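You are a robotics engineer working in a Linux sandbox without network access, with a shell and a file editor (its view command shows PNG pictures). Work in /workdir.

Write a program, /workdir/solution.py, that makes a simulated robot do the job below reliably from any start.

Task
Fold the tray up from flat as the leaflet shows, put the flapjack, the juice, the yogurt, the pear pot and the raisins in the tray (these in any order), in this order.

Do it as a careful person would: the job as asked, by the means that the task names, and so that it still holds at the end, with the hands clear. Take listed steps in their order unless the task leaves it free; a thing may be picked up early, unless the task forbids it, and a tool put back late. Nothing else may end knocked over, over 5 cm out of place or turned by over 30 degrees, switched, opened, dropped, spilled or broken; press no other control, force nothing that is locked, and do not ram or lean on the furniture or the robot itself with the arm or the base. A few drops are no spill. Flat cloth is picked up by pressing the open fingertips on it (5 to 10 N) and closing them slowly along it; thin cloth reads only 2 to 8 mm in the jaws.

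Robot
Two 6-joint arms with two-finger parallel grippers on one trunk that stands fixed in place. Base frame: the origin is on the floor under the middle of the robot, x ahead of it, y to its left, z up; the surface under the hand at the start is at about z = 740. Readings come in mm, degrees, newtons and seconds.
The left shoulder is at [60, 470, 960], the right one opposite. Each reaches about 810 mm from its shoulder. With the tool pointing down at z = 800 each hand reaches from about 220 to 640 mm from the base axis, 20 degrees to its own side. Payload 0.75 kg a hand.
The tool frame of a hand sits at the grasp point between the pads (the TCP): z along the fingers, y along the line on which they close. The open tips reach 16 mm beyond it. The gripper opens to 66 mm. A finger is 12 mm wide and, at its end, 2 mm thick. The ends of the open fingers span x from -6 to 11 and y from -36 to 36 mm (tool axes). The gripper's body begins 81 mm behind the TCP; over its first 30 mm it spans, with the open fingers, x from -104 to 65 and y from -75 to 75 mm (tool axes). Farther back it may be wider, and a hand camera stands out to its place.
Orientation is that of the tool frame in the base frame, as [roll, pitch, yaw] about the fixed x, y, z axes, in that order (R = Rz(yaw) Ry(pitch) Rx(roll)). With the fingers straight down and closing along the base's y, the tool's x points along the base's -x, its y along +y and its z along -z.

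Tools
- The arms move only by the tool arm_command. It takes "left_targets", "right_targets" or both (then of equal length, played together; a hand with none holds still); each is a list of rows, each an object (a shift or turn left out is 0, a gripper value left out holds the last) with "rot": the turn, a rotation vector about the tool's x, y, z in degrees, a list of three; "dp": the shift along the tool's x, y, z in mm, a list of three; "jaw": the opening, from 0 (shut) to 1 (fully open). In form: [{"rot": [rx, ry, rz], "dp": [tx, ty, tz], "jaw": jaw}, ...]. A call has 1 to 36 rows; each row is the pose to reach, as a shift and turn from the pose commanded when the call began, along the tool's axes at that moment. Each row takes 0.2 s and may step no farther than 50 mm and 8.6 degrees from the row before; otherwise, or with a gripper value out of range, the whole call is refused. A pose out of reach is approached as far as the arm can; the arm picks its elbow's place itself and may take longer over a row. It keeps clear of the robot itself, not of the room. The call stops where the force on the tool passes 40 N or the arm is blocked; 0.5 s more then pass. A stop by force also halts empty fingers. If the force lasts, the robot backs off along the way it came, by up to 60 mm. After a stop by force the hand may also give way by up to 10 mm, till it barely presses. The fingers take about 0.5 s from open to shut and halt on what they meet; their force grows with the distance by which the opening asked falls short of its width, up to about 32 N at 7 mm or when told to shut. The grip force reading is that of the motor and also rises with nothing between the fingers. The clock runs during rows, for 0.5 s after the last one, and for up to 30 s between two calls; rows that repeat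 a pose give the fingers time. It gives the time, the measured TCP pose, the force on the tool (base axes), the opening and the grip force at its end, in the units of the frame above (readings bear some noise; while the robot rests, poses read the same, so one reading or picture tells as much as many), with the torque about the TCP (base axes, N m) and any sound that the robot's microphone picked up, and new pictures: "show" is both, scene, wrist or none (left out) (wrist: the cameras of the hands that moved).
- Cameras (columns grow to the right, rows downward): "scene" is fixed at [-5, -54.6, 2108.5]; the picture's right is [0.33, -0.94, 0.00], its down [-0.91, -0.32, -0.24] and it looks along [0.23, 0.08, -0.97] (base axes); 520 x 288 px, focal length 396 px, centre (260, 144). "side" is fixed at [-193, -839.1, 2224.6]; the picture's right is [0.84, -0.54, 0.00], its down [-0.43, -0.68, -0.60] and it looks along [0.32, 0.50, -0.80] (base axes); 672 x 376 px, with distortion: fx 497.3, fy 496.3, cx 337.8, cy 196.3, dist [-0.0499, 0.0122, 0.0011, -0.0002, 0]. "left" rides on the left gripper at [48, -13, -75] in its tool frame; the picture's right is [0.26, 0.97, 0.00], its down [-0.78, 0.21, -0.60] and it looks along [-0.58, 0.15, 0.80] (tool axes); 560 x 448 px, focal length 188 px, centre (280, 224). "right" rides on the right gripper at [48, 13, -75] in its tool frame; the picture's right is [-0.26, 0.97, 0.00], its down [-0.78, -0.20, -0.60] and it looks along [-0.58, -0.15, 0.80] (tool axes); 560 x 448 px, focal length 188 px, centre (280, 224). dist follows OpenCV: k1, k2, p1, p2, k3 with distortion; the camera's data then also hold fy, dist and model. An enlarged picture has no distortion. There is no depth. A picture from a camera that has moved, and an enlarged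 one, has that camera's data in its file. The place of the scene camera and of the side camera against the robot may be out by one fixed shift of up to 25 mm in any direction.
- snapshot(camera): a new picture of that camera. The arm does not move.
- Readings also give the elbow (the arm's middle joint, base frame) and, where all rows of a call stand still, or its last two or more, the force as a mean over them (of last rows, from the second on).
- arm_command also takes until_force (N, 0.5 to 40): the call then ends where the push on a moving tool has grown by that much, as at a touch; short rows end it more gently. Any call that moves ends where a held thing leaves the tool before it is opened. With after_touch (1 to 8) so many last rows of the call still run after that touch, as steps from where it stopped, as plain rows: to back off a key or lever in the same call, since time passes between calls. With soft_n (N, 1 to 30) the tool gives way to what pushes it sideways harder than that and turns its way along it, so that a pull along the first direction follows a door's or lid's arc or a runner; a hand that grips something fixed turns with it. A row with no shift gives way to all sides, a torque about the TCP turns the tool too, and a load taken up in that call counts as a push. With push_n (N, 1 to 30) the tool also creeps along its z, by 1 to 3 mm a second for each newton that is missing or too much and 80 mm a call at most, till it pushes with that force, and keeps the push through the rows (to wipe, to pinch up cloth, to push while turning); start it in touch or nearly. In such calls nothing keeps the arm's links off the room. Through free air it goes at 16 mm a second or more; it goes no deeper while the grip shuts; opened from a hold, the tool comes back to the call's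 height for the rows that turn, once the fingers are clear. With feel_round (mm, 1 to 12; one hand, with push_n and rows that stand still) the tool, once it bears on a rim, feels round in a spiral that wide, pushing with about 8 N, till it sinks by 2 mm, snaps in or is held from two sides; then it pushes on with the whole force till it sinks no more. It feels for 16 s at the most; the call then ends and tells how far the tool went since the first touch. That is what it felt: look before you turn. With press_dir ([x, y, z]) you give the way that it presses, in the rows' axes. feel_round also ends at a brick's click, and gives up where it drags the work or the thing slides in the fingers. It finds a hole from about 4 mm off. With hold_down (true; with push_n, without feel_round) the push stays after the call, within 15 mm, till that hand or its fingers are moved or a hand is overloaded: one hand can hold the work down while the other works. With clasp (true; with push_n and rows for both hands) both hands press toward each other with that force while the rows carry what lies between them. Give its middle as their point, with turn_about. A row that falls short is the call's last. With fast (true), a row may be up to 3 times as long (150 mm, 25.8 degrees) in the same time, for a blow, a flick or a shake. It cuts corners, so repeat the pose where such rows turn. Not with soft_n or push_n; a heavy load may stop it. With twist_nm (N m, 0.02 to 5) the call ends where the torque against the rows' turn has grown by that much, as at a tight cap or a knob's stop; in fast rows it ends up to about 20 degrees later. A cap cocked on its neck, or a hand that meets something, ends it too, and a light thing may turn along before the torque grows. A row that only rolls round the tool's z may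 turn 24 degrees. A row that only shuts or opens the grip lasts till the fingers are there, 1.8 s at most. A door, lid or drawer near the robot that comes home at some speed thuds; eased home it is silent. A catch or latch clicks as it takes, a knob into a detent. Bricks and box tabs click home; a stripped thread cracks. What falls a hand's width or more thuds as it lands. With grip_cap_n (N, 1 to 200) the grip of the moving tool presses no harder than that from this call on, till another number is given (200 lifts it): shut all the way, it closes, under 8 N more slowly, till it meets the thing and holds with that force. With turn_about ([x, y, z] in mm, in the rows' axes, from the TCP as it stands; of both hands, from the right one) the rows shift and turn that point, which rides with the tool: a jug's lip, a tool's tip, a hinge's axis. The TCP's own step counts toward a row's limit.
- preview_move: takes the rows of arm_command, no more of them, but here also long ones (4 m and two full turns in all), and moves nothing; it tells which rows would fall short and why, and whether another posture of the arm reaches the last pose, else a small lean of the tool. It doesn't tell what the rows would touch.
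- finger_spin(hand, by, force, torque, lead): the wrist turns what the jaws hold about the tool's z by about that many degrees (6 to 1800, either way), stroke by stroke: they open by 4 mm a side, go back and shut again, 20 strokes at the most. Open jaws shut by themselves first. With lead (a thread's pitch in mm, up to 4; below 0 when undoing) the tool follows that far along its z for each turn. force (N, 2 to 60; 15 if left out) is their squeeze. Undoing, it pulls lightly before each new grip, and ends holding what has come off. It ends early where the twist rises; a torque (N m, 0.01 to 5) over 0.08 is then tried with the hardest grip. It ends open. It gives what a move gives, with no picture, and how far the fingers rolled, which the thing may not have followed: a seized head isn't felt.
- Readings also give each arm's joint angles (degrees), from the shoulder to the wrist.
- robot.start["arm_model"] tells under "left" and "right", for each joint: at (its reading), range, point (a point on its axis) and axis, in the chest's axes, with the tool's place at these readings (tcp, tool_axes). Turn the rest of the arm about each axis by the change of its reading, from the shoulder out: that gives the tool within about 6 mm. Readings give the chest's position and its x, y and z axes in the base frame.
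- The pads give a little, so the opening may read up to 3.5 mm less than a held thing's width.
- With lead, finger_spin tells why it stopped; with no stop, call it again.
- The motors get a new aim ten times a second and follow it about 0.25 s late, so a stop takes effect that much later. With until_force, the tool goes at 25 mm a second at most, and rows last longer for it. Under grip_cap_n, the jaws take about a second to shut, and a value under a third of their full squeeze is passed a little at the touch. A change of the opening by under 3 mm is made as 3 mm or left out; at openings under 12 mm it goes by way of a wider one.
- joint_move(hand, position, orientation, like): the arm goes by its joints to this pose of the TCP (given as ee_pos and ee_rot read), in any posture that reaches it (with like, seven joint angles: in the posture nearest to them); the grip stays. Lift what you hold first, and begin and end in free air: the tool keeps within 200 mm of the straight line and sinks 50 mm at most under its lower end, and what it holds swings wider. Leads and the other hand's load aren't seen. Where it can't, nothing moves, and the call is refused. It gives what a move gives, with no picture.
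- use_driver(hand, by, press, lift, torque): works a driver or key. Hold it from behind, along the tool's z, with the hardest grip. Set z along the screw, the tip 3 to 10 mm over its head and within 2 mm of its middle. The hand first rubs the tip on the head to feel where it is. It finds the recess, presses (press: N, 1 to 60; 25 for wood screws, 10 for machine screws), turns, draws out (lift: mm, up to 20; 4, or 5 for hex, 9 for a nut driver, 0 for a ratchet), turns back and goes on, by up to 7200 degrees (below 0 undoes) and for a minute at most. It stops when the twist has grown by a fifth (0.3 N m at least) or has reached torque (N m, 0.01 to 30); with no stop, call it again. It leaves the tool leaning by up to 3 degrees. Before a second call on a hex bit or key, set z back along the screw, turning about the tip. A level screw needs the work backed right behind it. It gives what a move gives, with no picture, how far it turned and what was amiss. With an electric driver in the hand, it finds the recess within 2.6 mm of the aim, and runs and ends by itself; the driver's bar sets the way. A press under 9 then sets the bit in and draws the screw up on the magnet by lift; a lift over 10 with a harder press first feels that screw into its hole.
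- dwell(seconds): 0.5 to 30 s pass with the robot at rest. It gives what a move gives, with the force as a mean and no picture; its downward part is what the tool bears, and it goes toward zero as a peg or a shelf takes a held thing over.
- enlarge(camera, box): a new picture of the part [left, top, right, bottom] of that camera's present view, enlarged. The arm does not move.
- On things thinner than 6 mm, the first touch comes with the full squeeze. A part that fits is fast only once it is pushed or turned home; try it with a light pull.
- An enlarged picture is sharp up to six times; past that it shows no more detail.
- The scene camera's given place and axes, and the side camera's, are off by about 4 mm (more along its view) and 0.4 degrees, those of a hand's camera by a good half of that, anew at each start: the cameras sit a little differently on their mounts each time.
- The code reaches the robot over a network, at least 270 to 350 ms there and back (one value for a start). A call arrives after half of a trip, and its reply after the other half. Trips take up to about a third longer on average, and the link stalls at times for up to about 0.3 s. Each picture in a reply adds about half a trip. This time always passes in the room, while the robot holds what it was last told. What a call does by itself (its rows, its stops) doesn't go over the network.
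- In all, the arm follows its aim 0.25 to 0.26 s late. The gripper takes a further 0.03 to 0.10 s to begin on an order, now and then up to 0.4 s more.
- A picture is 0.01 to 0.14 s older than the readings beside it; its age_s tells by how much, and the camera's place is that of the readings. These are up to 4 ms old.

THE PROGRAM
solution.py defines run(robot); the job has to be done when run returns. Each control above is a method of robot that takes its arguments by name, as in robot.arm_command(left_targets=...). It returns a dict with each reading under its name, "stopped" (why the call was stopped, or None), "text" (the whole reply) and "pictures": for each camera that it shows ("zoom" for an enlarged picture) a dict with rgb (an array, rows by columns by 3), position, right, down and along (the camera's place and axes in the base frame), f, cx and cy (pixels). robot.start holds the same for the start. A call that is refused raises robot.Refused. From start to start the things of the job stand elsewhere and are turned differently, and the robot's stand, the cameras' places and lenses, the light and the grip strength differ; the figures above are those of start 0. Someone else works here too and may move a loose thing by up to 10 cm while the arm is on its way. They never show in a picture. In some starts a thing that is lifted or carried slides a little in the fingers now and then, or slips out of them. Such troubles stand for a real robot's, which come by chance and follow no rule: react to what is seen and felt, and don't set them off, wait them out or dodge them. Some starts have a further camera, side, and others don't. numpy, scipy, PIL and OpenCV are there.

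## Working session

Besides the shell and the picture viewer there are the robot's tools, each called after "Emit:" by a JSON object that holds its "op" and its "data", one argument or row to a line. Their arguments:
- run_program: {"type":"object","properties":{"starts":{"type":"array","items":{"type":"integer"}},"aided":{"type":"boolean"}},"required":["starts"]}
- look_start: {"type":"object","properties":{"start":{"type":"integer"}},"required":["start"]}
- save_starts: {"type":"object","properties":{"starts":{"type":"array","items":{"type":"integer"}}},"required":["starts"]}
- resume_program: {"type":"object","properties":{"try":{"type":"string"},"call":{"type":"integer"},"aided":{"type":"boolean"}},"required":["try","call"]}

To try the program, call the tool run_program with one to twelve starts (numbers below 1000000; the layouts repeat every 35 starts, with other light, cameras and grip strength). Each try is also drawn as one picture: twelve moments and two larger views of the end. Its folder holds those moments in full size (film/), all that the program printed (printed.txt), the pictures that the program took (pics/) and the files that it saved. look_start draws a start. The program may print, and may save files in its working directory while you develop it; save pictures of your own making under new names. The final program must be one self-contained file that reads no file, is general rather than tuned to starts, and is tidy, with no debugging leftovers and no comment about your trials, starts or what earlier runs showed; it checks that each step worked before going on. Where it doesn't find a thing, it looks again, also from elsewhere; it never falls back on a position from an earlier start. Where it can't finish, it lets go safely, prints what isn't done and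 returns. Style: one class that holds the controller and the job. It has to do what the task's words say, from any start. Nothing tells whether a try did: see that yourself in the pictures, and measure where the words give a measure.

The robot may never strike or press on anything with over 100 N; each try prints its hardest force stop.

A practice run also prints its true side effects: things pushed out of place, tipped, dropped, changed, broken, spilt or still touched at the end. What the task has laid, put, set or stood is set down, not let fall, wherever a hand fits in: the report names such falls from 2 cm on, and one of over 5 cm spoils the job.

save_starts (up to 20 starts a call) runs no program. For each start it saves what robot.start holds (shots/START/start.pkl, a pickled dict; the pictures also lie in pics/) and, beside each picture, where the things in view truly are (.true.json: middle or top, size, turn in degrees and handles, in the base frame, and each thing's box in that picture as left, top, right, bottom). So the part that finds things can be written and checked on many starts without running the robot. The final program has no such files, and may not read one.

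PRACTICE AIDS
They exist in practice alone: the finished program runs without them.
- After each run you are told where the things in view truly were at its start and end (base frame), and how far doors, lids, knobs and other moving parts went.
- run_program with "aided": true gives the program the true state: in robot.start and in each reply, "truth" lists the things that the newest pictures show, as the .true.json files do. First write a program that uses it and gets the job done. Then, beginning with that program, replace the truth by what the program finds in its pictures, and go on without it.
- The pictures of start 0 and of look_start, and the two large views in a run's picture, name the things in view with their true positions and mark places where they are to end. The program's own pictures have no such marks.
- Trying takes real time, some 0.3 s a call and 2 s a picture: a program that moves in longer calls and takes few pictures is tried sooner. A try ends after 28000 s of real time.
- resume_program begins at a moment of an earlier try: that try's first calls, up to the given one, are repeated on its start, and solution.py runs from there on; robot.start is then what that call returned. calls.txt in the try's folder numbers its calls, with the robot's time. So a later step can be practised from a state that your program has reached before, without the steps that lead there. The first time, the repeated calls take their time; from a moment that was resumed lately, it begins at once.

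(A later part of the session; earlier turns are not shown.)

```bash
cd /workdir && ls && wc -l src/*.py && cat mk.sh && cat dev/hooks.py dev/all.py
```

```text
data
dev
geo.py
last.sh
mk.sh
pics
runs
shots
solution.py
src
start0
sum.sh
tools_truth.py
v
  181 src/a_head.py
  324 src/b_shapes.py
  188 src/c_motion.py
  199 src/d_look.py
  322 src/e_fold.py
  246 src/f_foods.py
  141 src/g_job.py
 1601 total
#!/bin/bash
cd /workdir
if [ "$1" = final ]; then cat src/*.py > solution.py; else cat src/*.py dev/hooks.py dev/$1.py > solution.py; fi
python3 -c "import ast;ast.parse(open('solution.py').read())"


# ======================================================================= development hooks
import pickle, os, sys
from scipy.spatial import cKDTree
np.set_printoptions(precision=1, suppress=True, linewidth=200, legacy='1.25')
_print=print
def print(*a):
    if os.environ.get('FAKE'): return _print(*a)
    with open('dbg.txt','a') as f: _print(*a,file=f)
CAL={31:{'right':[0.52,0.87,-1.27,-2.19,1.68,2.36],'left':[0.27,0.54,-1.13,-1.75,1.87,-1.23]},
     4:{'right':[-1.99,-0.6,0.45,4.73,0.25,2.78],'left':[1.58,-0.89,1.71,-1.86,-3.89,-4.34]}}
def _box(lo,hi,d=9):
    g=np.stack(np.meshgrid(*[np.linspace(a,b,max(2,int((b-a)/d)+1)) for a,b in zip(lo,hi)]),-1).reshape(-1,3)
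    return g[np.any((g==lo)|(g==hi),1)]
def _cloud(hand,jaw):
    P=[_box((-20,-76,-100),(20,76,-75)),_box((-25,-30,-200),(25,30,-100)),_box((-104,-22,-150),(-60,22,-105)),_box((-60,-12,-140),(-25,12,-115)),
       _box((40,0,-100),(65,26,-72))*[1,SIDE[hand],1]]
    for z in np.linspace(16,-75,12):
        w=min(5.5+(16-z)*.32,22); t=min(2+(16-z)*.44,30)
        P+=[np.array([[2.5+a*w,s*(jaw/2+b*t),z] for a in(-1,0,1) for b in(0,1) for s in(1,-1)])]
    return np.vstack(P)
def _body(hand,p,R,jaw):
    q=inverse(hand,p,R); s=SIDE[hand]; A=about_z(s*q[0])@about_y(q[1]); e=np.array([60,-470*s,960.])+A@[59.6,0,300]; w=p-200*R[:,2]
    ring=np.array([[cos(a),sin(a),0] for a in range(0,360,45)])*27@(A@about_y(q[2])).T
    return np.vstack([p+_cloud(hand,jaw)@R.T]+[e+(w-e)*u+ring for u in np.linspace(0,1.05,25)])
def true_folds(T):
    flip=abs(wrap(T['tray']['yaw']+90))>90; F={}
    g=lambda n:T.get('tray '+n,{}).get('now',0)
    for s in(1,-1):
        w='back' if (s==1)!=flip else 'front'; F['wall',s]=g(w+' wall')
        for h in SIDE:
            e=OTHER[h] if flip else h; F['ear',h,s]=g(f'{e} {w} ear'); F['outer',h]=g(e+' outer wall'); F['top',h]=g(e+' wall top'); F['inner',h]=g(e+' inner wall')
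    return F
def short(n): return ''.join(w[0] for w in n.replace('tray ','').split())
class Calls:
    def __init__(s,r,n): s.r=r; s.n=n; s.log=[]; s.start=r.start; s.Refused=r.Refused
    def __getattr__(s,k):
        def f(**kw):
            s.n+=1; rep=getattr(s.r,k)(**kw)
            if k in('snapshot','enlarge'): s.log.append((s.n,k,kw,rep))
            for ln in rep.get('text','').split('\n') if k!='preview_move' else []:
                if any(w in ln for w in('out of reach','stopped','sound','heard','click')): print('   !!',s.n,ln[:220])
            return rep
        return f
class Dev(TrayPacker):
    quiet=False; full=False
    def __init__(s,robot):
        if all(h in robot.start.get('pictures',{}) for h in SIDE): super().__init__(robot)
        else: s.robot=robot
        s.known={}; s.worst={}; s.packed=set(); s.trouble=None; s.tried=Counter()
    def prepare(s): super().prepare(); print('tray',s.tray,'t',s.reply['t']); s.save('survey')
    def place_blank(s): super().place_blank(); s.save('slid')
    def fold_tray(s): super().fold_tray(); s.save('folded')
    def carry(s,name,spots): s.save(str(s.robot.n),False); print('CARRY',name,s.robot.n); super().carry(name,spots)
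    def note_view(s,view,seen,quality,pairs): print('view',view.camera,view.joints,seen,round(quality,2),len(pairs.share),pairs.sought)
    def note_plan(s,name,plan):
        g=plan.grasp; print('PLAN',name,g.hand,'w',g.width,'lean',round(np.degrees(np.arccos(-g.R[2,2]))),'gcost',round(g.cost),'cost',round(plan.cost),'from',s.foods[name].position,'to',plan.middle,'spin',round(plan.spin),'lift',plan.lifts[0],plan.lifts[-1],'t',s.reply['t'])
    def note_food(s,name,hand):
        t={t['name']:t for t in s.robot.log[-1][3].get('truth',[])}.get(name,{}); f=s.foods[name]; print('  seen',name,f.position,round(bearing(f.R[:,0])),round(f.R[2,2],1),round(f.score,2),'true',t.get('centre'),t.get('yaw'),t.get('tilt'))
    def true_folds(s):
        return true_folds(s.known)
    def note_folds(s,hand,creases,x,q):
        T={t['name']:t for l in s.robot.log[-3:] for t in l[3].get('truth',[])}; s.known.update(T); msg=''
        if 'tray' in s.known:
            class D(dict):
                def get(d,k,_): return d[k] if k in d else {'now':np.nan}
            F=true_folds(D(T,tray=s.known['tray'])); t=s.known['tray']; msg=f"{t['centre'][:2]} {t['yaw']} ["+' '.join(f'{F[c]:.0f}'.replace('nan','?') for c in creases)+']'
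        print('INSPECT',hand,s.robot.n,x[:3],round(q,2),np.int32(np.round(x[3:])),msg,'t',s.reply['t'])
    def inspect(s,hand):
        old={n:f.position for n,f in s.foods.items()}; super().inspect(hand); s.save(str(s.robot.n),False)
        for n,f in s.foods.items():
            if np.linalg.norm(f.position-old[n])>8: print('MOVED seen',n,old[n],f.position,round(f.score,2))
    def find_blank(s,hand):
        want=np.r_[s.tray.centre[:2],s.tray.yaw]; super().find_blank(hand); t={t['name']:t for t in s.robot.log[-1][3].get('truth',[])}.get('tray',{}); print('BLANK',hand,'meant',want,'seen',s.tray.centre[:2],round(s.tray.yaw,1),t.get('centre'),t.get('yaw'),'t',s.reply['t'])
    def cheat_cal(s,st):
        for h in SIDE: s.arms[h].offsets=np.array(CAL[st][h]); s.resync(h)
    def truth(s,*cams):
        out={}
        for c in cams: out.update({t['name']:t for t in s.robot.snapshot(camera=c).get('truth',[])})
        s.known.update(out); return out
    def cheat_tray(s,*cams):
        t=s.truth(*cams) if cams else {t['name']:t for t in s.robot.start['truth']}
        if 'tray' not in t: t=s.truth('side','scene')
        t=t['tray']; s.flip=abs(wrap(t['yaw']+90))>90
        s.tray=SimpleNamespace(centre=np.array([*t['centre'][:2],TABLE]),yaw=wrap(t['yaw']+90,180)-90)
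    def note(s,tag,hand):
        if s.quiet: return
        if tag in('over','around','held','low','down') and sys._getframe(1).f_code.co_name in('carry','set_down'):
            R=s.true_pose(hand)[1]; e=s.tip(hand)-s.aimed(hand); return print(f'{s.robot.n:3d} {tag:7s} err',e,'y',round(e@R[:,1],1),'z',round(s.tip(hand)[2]-TABLE,1),'w',s.reply[hand+'_grip_width'],s.reply[hand+'_finger_force'])
        t=s.truth(hand); s.robot.log.pop(); A=about_z(s.tray.yaw).T; m=np.array([SIDE[hand],1,1])
        tr=t.get('tray')
        print(f'{s.robot.n:3d} {tag:9s}',hand[0],'tip',m*(A@(s.tip(hand)-s.tray.centre)),'err',m*(A@(s.tip(hand)-s.aimed(hand))),'F',m*(A@s.reply[hand+'_ft_force']),'w',s.reply[hand+'_grip_width'],
              ' '.join(f"{short(n)}={v['now']:.0f}" for n,v in sorted(t.items()) if abs(v.get('now',0))>1),('|',*map(int,tr['centre']),int(tr['yaw'])) if tr and s.full else '')
    def lead(s,hand,rows,free):
        o=OTHER[hand]; tree=cKDTree(_body(o,*s.arms[o].aim,s.arms[o].jaw)); who=sys._getframe(2).f_code.co_name
        f=sys._getframe(1)
        while f.f_code.co_name in('move','move_together','<dictcomp>'): f=f.f_back
        who=f.f_code.co_name
        for p,R,j,_ in rows:
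            q=inverse(hand,p,R)
            if q is None: continue
            B=_body(hand,p,R,j); d=tree.query(B)[0].min(); far=B[np.linalg.norm(B-p-R@TIPS,axis=1)>60]
            plate=np.min(np.hypot(np.maximum(B[:,0]-170,0),np.maximum(B[:,2]-833,0)))
            v=np.array([d,far[:,2].min()-TABLE,plate,np.min(np.minimum(q-RANGE[:,0],RANGE[:,1]-q)),q[4],606-np.linalg.norm(p-200*R[:,2]-[60,-470*SIDE[hand],960])])
            if os.environ.get('FAKE'): s.__dict__.setdefault('swept',[]).append(B)
            k=(who,hand); s.worst[k]=np.minimum(s.worst.get(k,v),v)
        return super().lead(hand,rows,free)
    def report(s):
        print('clearances: hands table plate joint q5 reach')
        for k,v in s.worst.items(): print('  ',k,np.round(v))
        np.save('/tmp/swept.npy',np.vstack(s.swept))
    def save(s,name,say=True):
        d={k:v for k,v in s.__dict__.items() if k not in('robot','reply')}; d['reply']={k:v for k,v in s.reply.items() if k!='pictures'}
        pickle.dump((s.robot.n,d),open(f'ck_{name}.pkl','wb'))
        if say: print('== checkpoint',name,'call',s.robot.n)
    def load(s,run,name):
        s.robot.n,d=pickle.load(open(f'/workdir/runs/{run}/ck_{name}.pkl','rb')); s.__dict__.update(d); s.worst={}; s.reply=s.robot.start
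    def view(s,*cams,half=260):
        for c in cams:
            pic=s.robot.start['pictures'].get(c) or s.robot.snapshot(camera=c)['pictures'][c]; d=s.tray.centre+30*UP-pic['position']; z=d@pic['along']
            u,v=pic['cx']+pic['f']*(d@pic['right'])/z,pic['cy']+pic['f']*(d@pic['down'])/z; k=half*pic['f']/z; H,W=pic['rgb'].shape[:2]
            s.robot.enlarge(camera=c,box=[int(max(0,u-k*W/H)),int(max(0,v-k)),int(min(W,u+k*W/H)),int(min(H,v+k))])
def run(robot):
    job=Dev(Calls(robot,0))
    try: exp(job)
    except Setback as e: print('SETBACK',e); _print('SETBACK',e)
    finally:
        if os.environ.get('FAKE'): job.report()
        else: pickle.dump((robot.start,job.robot.log),open('log.pkl','wb'))
def exp(j): j.run(); print('END',j.packed,j.trouble,j.reply['t'])
```

```bash
cd /workdir && cat src/a_head.py src/b_shapes.py src/c_motion.py
```

```text
"""Folds the roll-end tray up from its flat blank and packs the five foods into it.

Lengths are in mm, angles in degrees, forces in N. The tray frame has its origin on the table
under the middle of the tray's floor, X along the tray to the robot's right and Y away from it.
"""
from collections import Counter
from contextlib import contextmanager
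from functools import lru_cache
from itertools import product
from types import SimpleNamespace

import cv2
import numpy as np
from scipy.ndimage import grey_closing, map_coordinates
from scipy.optimize import least_squares
from scipy.spatial.transform import Rotation

TABLE = 740.0
UP = np.array([0.0, 0.0, 1.0])
SIDE = {"right": 1, "left": -1}
OTHER = {"right": "left", "left": "right"}

# The blank: an ear's outline, and the end flap's panels with their length and half widths.
EAR = [(0, 2.7), (69, 2.7), (72.5, 6.5), (72.5, 35), (48, 47.2), (0, 51.3)]
FLAP = [("outer", 53.2, 77.8, 77.8), ("top", 6.7, 73.7, 73.7), ("inner", 51.4, 73.7, 71.0)]

# The angles at which a side (wall, ear) and an end (outer wall, top, inner wall) may come to rest.
SIDE_STATES = [(0, 0), (0, 18), (0, 38), (22, 14), (45, 0), (65, -15), (86, -45), (86, -15), (86, 8), (86, 30), (86, 84)]
END_STATES = [(0, 0, 0), (0, 16, 5), (0, 30, 15), (0, 40, 40), (25, 20, 10), (50, 16, 8), (50, 45, 35), (55, 45, 70), (90, 90, 90)]

# The way of the fingertip that rolls an inner wall in: X, height, the tool's lean and its opening.
ROLL = [(99, 80, 50, 54), (83, 73, 48, 54), (75, 56, 33, 52), (72, 42, 20, 49), (74, 30, 11, 45), (81, 19, 3, 37), (88, 11, 0, 30)]

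# The foods, lowest first: hue (middle, half range) and least tint, size, height at which they are
# held, grip force and the turns by which they can topple; the round ones with (radius, height) profiles.
FOODS = {
    "flapjack": SimpleNamespace(hue=(122, 24), tint=0.22, size=(80, 36, 22), grip=17, squeeze=4,
                                falls=[(90, 0, 0)], profile=None),
    "pear pot": SimpleNamespace(hue=(-110, 22), tint=0.45, size=(56, 56, 48), grip=42, squeeze=7,
                                falls=[(80, 0, 0), (180, 0, 0)], profile=[[(19, 0), (28, 48)]]),
    "raisins": SimpleNamespace(hue=(50, 22), tint=0.28, size=(52, 24, 72), grip=58, squeeze=6,
                               falls=[(90, 0, 0), (0, 90, 0)], profile=None),
    "yogurt": SimpleNamespace(hue=(0, 25), tint=0.25, size=(42, 42, 86), grip=47, squeeze=7,
                              falls=[(90, 0, 0)], profile=[[(20, 0), (21, 48), (12, 74)], [(15, 75), (15, 86)]]),
    "juice": SimpleNamespace(hue=(-60, 18), tint=0.4, size=(48, 38, 105), grip=88, squeeze=8,
                             falls=[(90, 0, 0), (0, 90, 0)], profile=None),
}
# Ways to hold a food: the jaws' play, the fingertips' place behind and beside the usual one, and the cost.
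HOLDS = [(24, 0, 0, 0), (12, 8, 0, 30), (12, 8, 11, 55), (12, 8, -11, 55), (10, 6, 19, 85), (10, 6, -19, 85)]

# The chroma of white, counted from the table's.
WHITE = np.array([0.05, 0.18])

# The room that the hands need for folding, as (low, high) corners in the tray frame.
WORK_ROOM = [((-262, -200, 0), (262, 200, 200)), ((-380, -30, 30), (380, 30, 200)), ((-380, -70, 100), (380, 110, 200))]
WALLS = [((-114, s * 77 - 2, 0), (114, s * 77 + 2, 57)) for s in (1, -1)] + \
        [((s * 110 - 5, -79, 0), (s * 110 + 5, 79, 57)) for s in (1, -1)]
PLATE = ((-100, -660, TABLE), (172, 660, 835))
LEAFLET_LEAN = 30

# The arms: joint ranges, stiffness (N m per degree), and the lag that friction and weight cause.
RANGE = np.array([[-175, 175], [-104, 70], [2, 178], [-175, 175], [-105, 126], [-175, 175]], float)
STIFFNESS = np.array([3.5, 4.6, 4.0, 0.7, 0.65, 0.6])
LAG = np.array([0.18, 1.03, 0.48, 0.15, 0.3, 0.15])
SAG = np.array([0.0, 1.0, 0.3, 0.0, 0.0, 0.0])
LEAST_TURN = np.array([0.08, 0.08, 0.1, 0.2, 0.2, 0.4])
OPENING = 66.0
TIPS = np.array([2.5, 0.0, 16.0])
SIGHT = np.array([-0.15, 0.0, 0.99])
SAFE_HEIGHT = 160


class Setback(Exception):
    """A step did not work out."""


def sin(a):
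    return np.sin(np.radians(a))


def cos(a):
    return np.cos(np.radians(a))


def tan(a):
    return np.tan(np.radians(a))


def bearing(v):
    return float(np.degrees(np.arctan2(v[1], v[0])))


def wrap(a, period=360.0):
    return (a + period / 2) % period - period / 2


def unit(v):
    return np.asarray(v, float) / np.linalg.norm(v)


def turn(vector):
    return Rotation.from_rotvec(vector, degrees=True).as_matrix()


def turn_vector(R):
    return Rotation.from_matrix(R).as_rotvec(degrees=True)


def about_y(a):
    return np.array([[cos(a), 0, sin(a)], [0, 1, 0], [-sin(a), 0, cos(a)]])


def about_z(a):
    return np.array([[cos(a), -sin(a), 0], [sin(a), cos(a), 0], [0, 0, 1]])


def axes(z, x):
    """The tool orientation with the fingers along z and the camera's side toward x."""
    z = unit(z)
    x = unit(np.asarray(x, float) - z * np.dot(x, z))
    return np.column_stack([x, np.cross(z, x), z])


def orientations(leans):
    """The tool pointing down, or leaning every way by these angles, at every roll; each with its lean."""
    return [(lean, axes([tan(lean) * cos(heading), tan(lean) * sin(heading), -1], [cos(roll), sin(roll), 0]))
            for lean, heading in [(0, 0)] + [(lean, heading) for lean in leans for heading in range(0, 360, 45)]
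            for roll in range(0, 360, 30)]


def forward(hand, q):
    """TCP position and orientation at joint angles q."""
    s = SIDE[hand]
    R = about_z(s * q[0]) @ about_y(q[1])
    p = np.array([60.0, -470.0 * s, 960.0]) + R @ [59.6, 0, 300]
    R = R @ about_y(q[2])
    p = p + 300 * R[:, 2]
    R = R @ about_z(s * q[3]) @ about_y(q[4]) @ about_z(s * q[5])
    return p + 200 * R[:, 2], R


def inverse(hand, p, R):
    """Joint angles, elbow up, for a TCP pose; None where the arm is too short."""
    s = SIDE[hand]
    wrist = p - 200 * R[:, 2] - [60.0, -470.0 * s, 960.0]
    upper, lower, reach = np.hypot(59.6, 300), 300.0, np.linalg.norm(wrist)
    if not 60 < reach < upper + lower:
        return None
    q1 = bearing(wrist)
    slope = bearing((wrist[2], np.hypot(wrist[0], wrist[1])))
    shoulder = np.degrees(np.arccos((upper**2 + reach**2 - lower**2) / (2 * upper * reach)))
    elbow = np.degrees(np.arccos((lower**2 + reach**2 - upper**2) / (2 * lower * reach)))
    q2 = slope - shoulder - bearing((300, 59.6))
    q3 = slope + elbow - q2
    M = (about_z(q1) @ about_y(q2 + q3)).T @ R
    q5 = np.degrees(np.arccos(np.clip(M[2, 2], -1, 1)))
    return np.array([s * q1, q2, q3, s * bearing(M[:, 2]), q5, s * bearing((-M[2, 0], M[2, 1]))])


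def jacobian(hand, q):
    """TCP shift (m) and turn (rad) for one radian of each joint."""
    p, R = forward(hand, q)
    moved = [forward(hand, q + 0.01 * step) for step in np.eye(6)]
    return np.array([np.r_[(a - p) / 1000 / np.radians(0.01), turn_vector(A @ R.T) / 0.01] for a, A in moved]).T


def digging(hand, tip, R, direction):
    """How much of the friction on fingertips that slide this way the soft arm turns into more pressure."""
    J = jacobian(hand, inverse(hand, tip - R @ TIPS, R))[:3]
    give = (J / STIFFNESS) @ J.T
    return max(give[2] @ unit(direction) / give[2, 2], 0)


def rest_place(hand):
    return np.array([340, -440 * SIDE[hand], TABLE + 250])


def goal(tip=None, R=None, jaw=None, push=None):
    """A waypoint: place of the steered point, orientation, opening, force. None keeps the last."""
    return tip, R, jaw, push

# ---------------------------------------------------------------- shapes, as lists of convex parts


def slab(origin, u, v, corners):
    """A piece of card whose corners are given along the unit vectors u and v."""
    face = origin + np.array(corners, float) @ [u, v]
    normal = 1.4 * np.cross(u, v)
    return np.vstack([face + normal, face - normal])


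def tray_shape(folds):
    """The tray's panels for these crease angles; a crease that is not named lies flat."""
    X, Y, base = np.eye(3)[0], np.eye(3)[1], 1.4 * UP
    parts = [slab(base, X, Y, [(x, y) for x in (-113.2, 113.2) for y in (-76.5, 76.5)])]
    for s in (1, -1):
        a = folds.get(("wall", s), 0)
        foot, up, inward = base + 76.5 * s * Y, s * cos(a) * Y + sin(a) * UP, cos(a) * UP - s * sin(a) * Y
        parts.append(slab(foot, X, up, [(x, y) for x in (-110, 110) for y in (0, 53.3)]))
        for hand, e in SIDE.items():
            a = folds.get(("ear", hand, s), 0)
            parts.append(slab(foot + 110 * e * X, e * cos(a) * X + sin(a) * inward, up, EAR))
    for hand, e in SIDE.items():
        foot, a = base + 113.2 * e * X, 0
        for crease, length, near, far in FLAP:
            a += folds.get((crease, hand), 0)
            along = e * cos(a) * X + sin(a) * UP
            parts.append(slab(foot, along, Y, [(0, -near), (0, near), (length, far), (length, -far)]))
            foot = foot + length * along
    return parts


def box(low, high):
    return np.array([[x, y, z] for x in (low[0], high[0]) for y in (low[1], high[1]) for z in (low[2], high[2])], float)


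def edge_points(corners, spacing):
    """Points along the edges of a box."""
    return np.vstack([np.linspace(corners[i], corners[j], 2 + int(np.linalg.norm(corners[j] - corners[i]) / spacing))
                      for i in range(8) for j in range(i) if i ^ j in (1, 2, 4)])


def food_shape(name):
    """The upright food about its middle."""
    food = FOODS[name]
    half = np.array(food.size) / 2
    if food.profile:
        return [np.array([[r * cos(a), r * sin(a), z - half[2]] for r, z in part for a in range(0, 360, 18)])
                for part in food.profile]
    return [np.vstack([box(bevel - half, half - bevel) for bevel in 2.5 * (1 - np.eye(3))])]


def food_points(name):
    """Points over the surface of the upright food, about its middle."""
    half = np.array(FOODS[name].size) / 2
    return np.vstack(food_shape(name)) if FOODS[name].profile else edge_points(box(-half, half), 10)


def upright(food):
    return food.R[2, 2] > 0.9


def placed(parts, x, y, yaw):
    return [part @ about_z(yaw).T + [x, y, TABLE] for part in parts]


def block(low, high, position=np.zeros(3), R=np.eye(3), radius=0.0):
    """An obstacle: a box in the given frame, its edges along z rounded."""
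    low, high = np.array(low, float), np.array(high, float)
    return position + R @ (low + high) / 2, R, (high - low) / 2 - [radius, radius, 0], radius


def distance(points, blocks):
    least = np.inf
    for centre, R, half, radius in blocks:
        beyond = np.maximum(np.abs((points - centre) @ R) - half, 0)
        least = min(least, np.hypot(np.maximum(np.hypot(beyond[:, 0], beyond[:, 1]) - radius, 0), beyond[:, 2]).min())
    return least


# ---------------------------------------------------------------- pictures


def chroma_and_light(rgb):
    log = np.log(cv2.GaussianBlur(rgb.astype(np.float32), (0, 0), 0.6) + 6)
    return log[..., ::2] - log[..., 1:2], log.mean(2)


def table_chroma(picture):
    """The green table's chroma as this camera renders it: the least red of what lies in the table's place."""
    chroma, light = chroma_and_light(picture["rgb"])
    pixels = project(camera_of(picture), np.array([[x, y, TABLE] for x in range(210, 600, 10) for y in range(-550, 550, 10)]))
    samples = np.column_stack([sample(chroma[..., i], pixels) for i in (0, 1)])[sample(light, pixels) > 4.2]
    return np.median(samples[samples[:, 0] < np.percentile(samples[:, 0], 30)], axis=0)


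def colours(rgb, table):
    """Per-pixel masks of the table, the card and the foods, given the table's chroma roughly."""
    chroma, light = chroma_and_light(rgb)
    lit = (light[::3, ::3] > 4.2) & (light[::3, ::3] < 5.4)
    samples, level = chroma[::3, ::3][lit], 4.95
    for radius in (0.1, 0.08, 0.06, 0.06):
        near = np.linalg.norm(samples - table, axis=1) < radius
        if near.sum() > 200:
            table, level = np.median(samples[near], axis=0), np.median(light[::3, ::3][lit][near])
    chroma, light = chroma - table, light - level
    red, blue = np.moveaxis(chroma - WHITE, 2, 0)
    overexposed = (rgb[..., 0] > 240) & (blue < -0.55)
    red = np.where(overexposed, np.maximum(red, -0.5 * blue), red)
    tint, hue = np.hypot(red, blue), np.degrees(np.arctan2(blue, red))
    brown, cold = chroma @ [1, 0.33], chroma[..., 1]
    masks = {"table": np.clip((0.2 - np.hypot(1.1 * brown, 0.8 * cold)) / 0.13, 0, 1) * (light > -1.5),
             "tray": (brown > 0.12) & (cold < 0.18 - 0.6 * brown) & (light > -1.5)}
    dull = (np.abs(hue + 60) < 18) & (tint + 0.31 * light < 0.6)
    for name, food in FOODS.items():
        off = np.abs(wrap(hue - food.hue[0])) - food.hue[1]
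        sure = cv2.medianBlur(np.uint8((off < 0) & (tint > food.tint) & (light > -1.7) & ~dull), 3)
        masks[name] = np.maximum(sure, 0.5 * ((off < 8) | (tint < 0.25)) * (light > -0.7) * (masks["table"] < 0.3))
    return {name: mask.astype(np.float32) for name, mask in masks.items()}


def disc(diameter):
    return cv2.getStructuringElement(cv2.MORPH_ELLIPSE, (diameter, diameter))


def single_out(view, name, tray):
    """The view with the food's pale and shiny parts added to it, and with all but other foods counted as table."""
    card = view.masks["tray"] * cv2.dilate(fill(view.open.shape, [project(view, part) for part in tray]), disc(9))
    sure = np.uint8(view.masks[name] > 0.7)
    others = cv2.dilate(np.uint8(np.max([view.masks[other] for other in FOODS if other != name], 0) > 0.7), disc(5))
    others = cv2.morphologyEx(others, cv2.MORPH_CLOSE, disc(9))
    beside = cv2.distanceTransform(1 - sure, cv2.DIST_L2, 5) < max(15, 0.5 * np.sqrt(sure.sum()))
    likely = (view.masks[name] > 0.3) & (card == 0) & (others == 0) & beside
    body = cv2.morphologyEx(sure | likely, cv2.MORPH_CLOSE, disc(9)).astype(np.float32)
    ground = np.max([view.masks["table"], card, 0.7 * view.open * (1 - others)], 0)
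    return SimpleNamespace(**{**vars(view), "masks": {name: body, "table": ground * (1 - body)}})


def camera_of(picture):
    return SimpleNamespace(position=np.array(picture["position"]), f=picture["f"], centre=np.array([picture["cx"], picture["cy"]]) - 0.5,
                           axes=np.column_stack([picture["right"], picture["down"], picture["along"]]))


def project(view, points):
    """Pixel places of points, which must lie in front of the camera."""
    local = (points - view.position) @ view.axes
    return view.centre + view.f * local[..., :2] / np.maximum(local[..., 2:], 8)


def sample(image, pixels):
    return map_coordinates(image, [pixels[..., 1], pixels[..., 0]], order=1)


def paint(image, pixels, value):
    cv2.fillConvexPoly(image, cv2.convexHull((np.clip(pixels, -2e4, 2e4) * 16).astype(np.int32)), value, shift=4)


def fill(size, outlines):
    """The mask covered by the convex hulls of these pixel sets."""
    mask = np.zeros(size, np.uint8)
    for pixels in outlines:
        paint(mask, pixels, 1)
    return mask


def agreement(view, name, parts):
    """By how many pixels the thing's own colour outweighs the table's inside its silhouette."""
< truncated lines 348-414 >
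...ong) - 8)
    step = outside[:, at + 2] - outside[:, at - 2]
    clean = np.minimum(np.maximum(inside[:, at - 4], inside[:, at - 8]), np.minimum(outside[:, at + 4], outside[:, at + 8]))
    score = (clean > 0.6) * step * np.exp(-(along[at] / reach) ** 2 / 2)
    best, found = at[score.argmax(1)], score.max(1) > 0.25
    window = np.take_along_axis(outside, best[:, None] + np.arange(-4, 5), 1)
    shift = along[best] + 2.25 - 0.5 * np.minimum(window / (window[:, -1:] + 1e-6), 1).sum(1)
    first, second, share, normals, uv = (a[keep][found] for a in (first, second, share, normals, uv))
    return SimpleNamespace(first=first, second=second, share=share, normals=normals,
                           pixels=uv + shift[found, None] * normals, sought=int(keep.sum()))


def misses(view, parts, pairs):
    """How far, in pixels, the silhouette's points lie outside the edges they are paired with."""
    vertices = np.vstack(parts)
    uv = project(view, vertices[pairs.first] * (1 - pairs.share) + vertices[pairs.second] * pairs.share)
    return np.sum((uv - pairs.pixels) * pairs.normals, 1)


def adjust(scene, pairs, x, start, spread, tolerance):
    """The numbers near `start` for which the views and parts made by `scene` fit their pairs, and the misses."""
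    def residuals(y):
        return np.concatenate([misses(*seen, paired) + y[-1] for seen, paired in zip(scene(y[:-1]), pairs)]
                              + [(y[:-1] - start) / spread, 3 * y[-1:]])
    result = least_squares(residuals, np.r_[x, 0], loss="cauchy", f_scale=tolerance, x_scale=np.r_[spread, 1], max_nfev=15)
    return result.x[:-1], np.abs(result.fun[:-len(result.x)])


def fit(name, scene, start, spread, reaches, guess=None):
    """Pairs and adjusts in turn; gives the numbers, the pairs and the share of the visible outline that matches."""
    x = start if guess is None else guess
    for reach in reaches:
        pairs = [match_outline(view, name, parts, reach) for view, parts in scene(x)]
        x, errors = adjust(scene, pairs, x, start, spread, max(0.7, reach / 5))
    return x, pairs, np.sum(errors < 1.5) / max(sum(paired.sought for paired in pairs), 20)


def on_level(view, pixels, z):
    """The points at height z that these pixels show, and the sine of the angle at which each is looked down on."""
    rays = (pixels - view.centre) / view.f @ view.axes.T[:2] + view.axes[:, 2]
    return view.position + rays * (z - view.position[2]) / np.minimum(rays[..., 2:], -0.01), -rays[..., 2] / np.linalg.norm(rays, axis=-1)


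def sightings(view, name, tray):
    """Where the food could be, judging by the patches of its colour: each with a score up to 1."""
    view, food, found = single_out(view, name, tray), FOODS[name], []
    _, _, stats, middles = cv2.connectedComponentsWithStats(np.uint8(view.masks[name]))
    for area, middle in sorted(zip(stats[1:, 4], middles[1:]), key=lambda patch: -patch[0])[:4]:
        point, steepness = on_level(view, middle, TABLE + food.size[2] / 2)
        if area < 40 or steepness < 0.4 or not (150 < point[0] < 830 and abs(point[1]) < 780):
            continue
        for tilt in [np.eye(3)] + [turn(axis) for axis in food.falls]:
            shape = [part @ tilt.T for part in food_shape(name)]
            height = -np.vstack(shape)[:, 2].min()
            shape = [part + height * UP for part in shape]
            yaws = [0] if food.profile and abs(tilt[2, 2]) > 0.9 else range(0, 360 if food.profile else 180, 12)
            rough, score = search(view, name, shape, point[:2], 45, yaws, 2)
            if score > 0.4:
                pose, _, quality = fit(name, lambda x: [(view, placed(shape, *x))], rough, np.array([8, 8, 10]), (5, 3))
                found.append(SimpleNamespace(position=np.r_[pose[:2], TABLE + height], R=about_z(pose[2]) @ tilt,
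                                             score=(score + quality) / 2, range=np.linalg.norm(point - view.position) / steepness))
    return found


def shows(view, name, food, share=0.2):
    """Whether the food's colour fills this share of the place where it should appear."""
    inside = fill(view.open.shape, [project(view, food.position + part @ food.R.T) for part in food_shape(name)]) * view.open
    return np.sum(inside * (view.masks[name] > 0.7)) > max(share * inside.sum(), 60)


def moved_camera(view, position, axes):
    return SimpleNamespace(**{**vars(view), "position": position, "axes": axes})


def finger(side, opening):
    """The corners of one finger in the tool frame."""
    return np.array([[2.5 + x * half, side * (opening / 2 + y * thick), z] for x in (-1, 1) for y in (0, 1)
                     for z, half, thick in ((16, 6, 2), (-36, 21, 25), (-62, 22, 32))])


@lru_cache(None)
def hand_points(hand, opening):
    """Points over the surface of the gripper, in the tool frame."""
    blocks = [box((-20, -76, -100), (20, 76, -75)), box((-25, -30, -200), (25, 30, -100)),
              box((-104, -22, -150), (-60, 22, -105)), box((40, 0, -100), (65, 26 * SIDE[hand], -72))]
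    points = [edge_points(corners, 20) for corners in blocks]
    for side in (1, -1):
        for edge in finger(side, opening).reshape(4, 3, 3):
            points += [np.linspace(edge[0], edge[1], 10), np.linspace(edge[1], edge[2], 3)]
    return np.unique(np.vstack(points), axis=0)



class TrayPacker:
    def __init__(self, robot):
        self.robot = robot
        self.reply = robot.start
        self.arms = {}
        for hand in SIDE:
            camera, (p, R) = camera_of(robot.start["pictures"][hand]), self.read_pose(hand)
            self.arms[hand] = SimpleNamespace(
                offsets=np.zeros(6), mount_error=np.zeros(6), bias=-SAG, point=TIPS, jaw=self.reply[hand + "_grip_width"],
                mount=R.T @ (camera.position - p), mount_axes=R.T @ camera.axes)
            self.resync(hand)
        self.chroma = {camera: table_chroma(robot.start["pictures"][camera]) for camera in ("scene", *SIDE)}
        self.clicks = 0
        self.tray = SimpleNamespace(centre=None, yaw=None, folds={}, locked=set())
        self.foods = {}
        self.tried = Counter()
        self.packed = set()
        self.trouble = None

    @contextmanager
    def attempt(self):
        """Lets a step fail without ending the job, and keeps the reason."""
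        try:
            yield
        except (Setback, self.robot.Refused) as setback:
            print("SETBACK", setback)
            self.trouble = str(setback)

    # ---------------------------------------------------------------- moving the arms

    def call(self, control, **arguments):
        """Works one of the robot's controls, keeps its readings and counts the clicks that it has heard."""
        self.reply = control(**arguments)
        self.clicks += self.reply["text"].count("click")

    def read_pose(self, hand):
        return (np.array(self.reply[hand + "_ee_pos"], float),
                Rotation.from_euler("xyz", self.reply[hand + "_ee_rot"], degrees=True).as_matrix())

    def read_joints(self, hand):
        q = inverse(hand, *self.read_pose(hand))
        return np.delete(self.reply[hand + "_joint angles"], 2) if q is None else q

    def true_pose(self, hand):
        return forward(hand, self.read_joints(hand) + self.arms[hand].offsets)

    def tip(self, hand):
        """Where the steered point of the hand is."""
        p, R = self.true_pose(hand)
        return p + R @ self.arms[hand].point

    def resync(self, hand, commanded=None):
        """Starts afresh from where the hand is. After a stop, the robot commands the pose that holds it there."""
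        arm = self.arms[hand]
        arm.aim = self.true_pose(hand)
        arm.joints = self.read_joints(hand)
        arm.commanded = commanded or forward(hand, arm.joints + arm.bias)
        arm.heading = np.zeros(6)
        arm.push = np.zeros(3)

    def solve(self, hand, p, R, margin=2.0):
        """The joint readings at which the TCP truly has this pose; None where out of range."""
        q = inverse(hand, p, R)
        if q is None:
            return None
        q = q - self.arms[hand].offsets
        return q if np.all(q > RANGE[:, 0] + margin) and np.all(q < RANGE[:, 1] - margin) else None

    def passable(self, hand, poses):
        """Whether the arm can go through these TCP poses without a joint having to swing round."""
        joints = [self.solve(hand, p, R, margin=4) for p, R in poses]
        return all(q is not None and q[4] > 8 for q in joints) and np.abs(np.diff(joints, axis=0)).max() < 40

    def jump(self, hand, tip, R):
        """Joint move through free air, which also settles what pose is commanded."""
        q = self.solve(hand, tip - R @ TIPS, R)
        if q is None:
            raise Setback(f"the {hand} hand cannot reach {np.round(tip)}")
        p, R = forward(hand, q)
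        self.call(self.robot.joint_move, hand=hand, position=p.tolist(), like=np.insert(q, 2, 0.0).tolist(),
                  orientation=Rotation.from_matrix(R).as_euler("xyz", degrees=True).tolist())
        self.resync(hand, None if self.reply["stopped"] else (p, R))
        if self.reply["stopped"]:
            raise Setback(f"the {hand} arm was stopped: {self.reply['stopped']}")

    def trace(self, hand, goals, step, angle):
        """Cuts the way through the goals into rows of TCP pose, opening and force."""
        arm = self.arms[hand]
        now = (arm.aim[0] + arm.aim[1] @ arm.point, arm.aim[1], arm.jaw, arm.push)
        rows = []
        for wanted in goals:
            then = [old if new is None else np.asarray(new, float) for old, new in zip(now, wanted)]
            spin = turn_vector(then[1] @ now[1].T)
            n = int(np.ceil(max(np.linalg.norm(then[0] - now[0]) / step, np.linalg.norm(spin) / angle,
                                np.linalg.norm(then[3] - now[3]) / 5, 1) - 1e-6))
            for u in np.arange(1, n + 1) / n:
                tip, jaw, push = (now[i] + u * (then[i] - now[i]) for i in (0, 2, 3))
                R = turn(u * spin) @ now[1]
                rows.append((tip - R @ arm.point, R, float(jaw), push))
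            now = then
        return rows

    def lead(self, hand, rows, free):
        """The poses to command so that the soft, sticky joints follow the rows with their force."""
        arm = self.arms[hand]
        joints, heading = self.read_joints(hand) if free else arm.joints, arm.heading
        commands = []
        for p, R, jaw, push in rows:
            q = self.solve(hand, p, R)
            if q is None:
                raise Setback(f"the {hand} hand cannot reach {np.round(p)}")
            if push.any():
                q = q + jacobian(hand, q).T @ np.r_[push, np.cross(R @ arm.point, push) / 1000] / STIFFNESS
            change = q - joints
            turning = (change * heading > 0) | (np.abs(change) > LEAST_TURN)
            heading, joints = np.where(turning, np.sign(change), heading), np.where(turning, q, joints)
            commands.append((*forward(hand, joints + arm.bias + LAG * heading), jaw))
        return commands, joints, heading

    def send(self, commands, **options):
        """Plays the commanded poses of one or both hands in rows and calls of the allowed size."""
        last = {hand: (*self.arms[hand].commanded, self.arms[hand].jaw) for hand in commands}
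        rows = []
        for i in range(max(map(len, commands.values()))):
            ahead = {hand: poses[min(i, len(poses) - 1)] for hand, poses in commands.items()}
            spins = {hand: turn_vector(ahead[hand][1] @ last[hand][1].T) for hand in ahead}
            n = int(np.ceil(max(max(np.linalg.norm(ahead[hand][0] - last[hand][0]) / 48,
                                    np.linalg.norm(spins[hand]) / 8.4, 1) for hand in ahead)))
            for u in np.arange(1, n + 1) / n:
                rows.append({hand: (p + u * (ahead[hand][0] - p), turn(u * spins[hand]) @ R,
                                    jaw + u * (ahead[hand][2] - jaw)) for hand, (p, R, jaw) in last.items()})
            last = ahead
        for first in range(0, len(rows), 36):
            batch, targets = rows[first:first + 36], {}
            for hand in commands:
                p0, R0 = self.arms[hand].commanded
                targets[hand + "_targets"] = [
                    {"dp": (R0.T @ (p - p0)).tolist(), "rot": turn_vector(R0.T @ R).tolist(),
                     "jaw": float(np.clip(jaw / OPENING, 0, 1))} for p, R, jaw in (row[hand] for row in batch)]
            self.call(self.robot.arm_command, **targets, **options)
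            for hand in commands:
                self.arms[hand].commanded, self.arms[hand].jaw = batch[-1][hand][:2], batch[-1][hand][2]
            if self.reply["stopped"] or "out of reach" in self.reply["text"]:
                return False
        return True

    def move_together(self, goals, free=False, step=30.0, angle=6.0, **options):
        """Moves hands through their goals. In free air the miss at the end trims later moves."""
        rows = {hand: self.trace(hand, way, step, angle) for hand, way in goals.items()}
        plans = {hand: self.lead(hand, rows[hand], free) for hand in rows}
        if not self.send({hand: plan[0] for hand, plan in plans.items()}, **options):
            for hand in SIDE if self.reply["stopped"] else rows:
                self.resync(hand)
            raise Setback(f"a move ended early: {self.reply['stopped'] or 'out of reach'}")
        for hand, (_, joints, heading) in plans.items():
            arm = self.arms[hand]
            arm.aim, arm.push, arm.joints, arm.heading = rows[hand][-1][:2], rows[hand][-1][3], joints, heading
            if free:
                arm.joints = self.read_joints(hand)
                arm.bias = arm.bias + 0.5 * np.clip(joints - arm.joints, -1, 1) * (heading != 0)

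    def move(self, hand, *goals, **options):
        self.move_together({hand: goals}, **options)

    def steer(self, hand, R=None, toward=None, opening=OPENING):
        """Makes goals refer to the fingertip on the side `toward`, else to the point between the tips."""
        self.arms[hand].point = TIPS if R is None else TIPS + [0, np.sign(R[:, 1] @ toward) * opening / 2, 0]

    def aimed(self, hand):
        arm = self.arms[hand]
        return arm.aim[0] + arm.aim[1] @ arm.point

    def grip(self, hand, opening, force=200):
        """Moves only the fingers and gives the width at which they come to rest."""
        self.arms[hand].jaw = opening
        for _ in range(3):
            self.call(self.robot.arm_command, **{hand + "_targets": [{"jaw": opening / OPENING}] * 3}, grip_cap_n=force)
            if self.reply["stopped"]:
                for each in SIDE:
                    self.resync(each)
            if opening or self.reply[hand + "_finger_force"] > 0.85 * force:
                break
        return self.reply[hand + "_grip_width"]

    def wait(self, seconds):
        self.call(self.robot.dwell, seconds=seconds)
```

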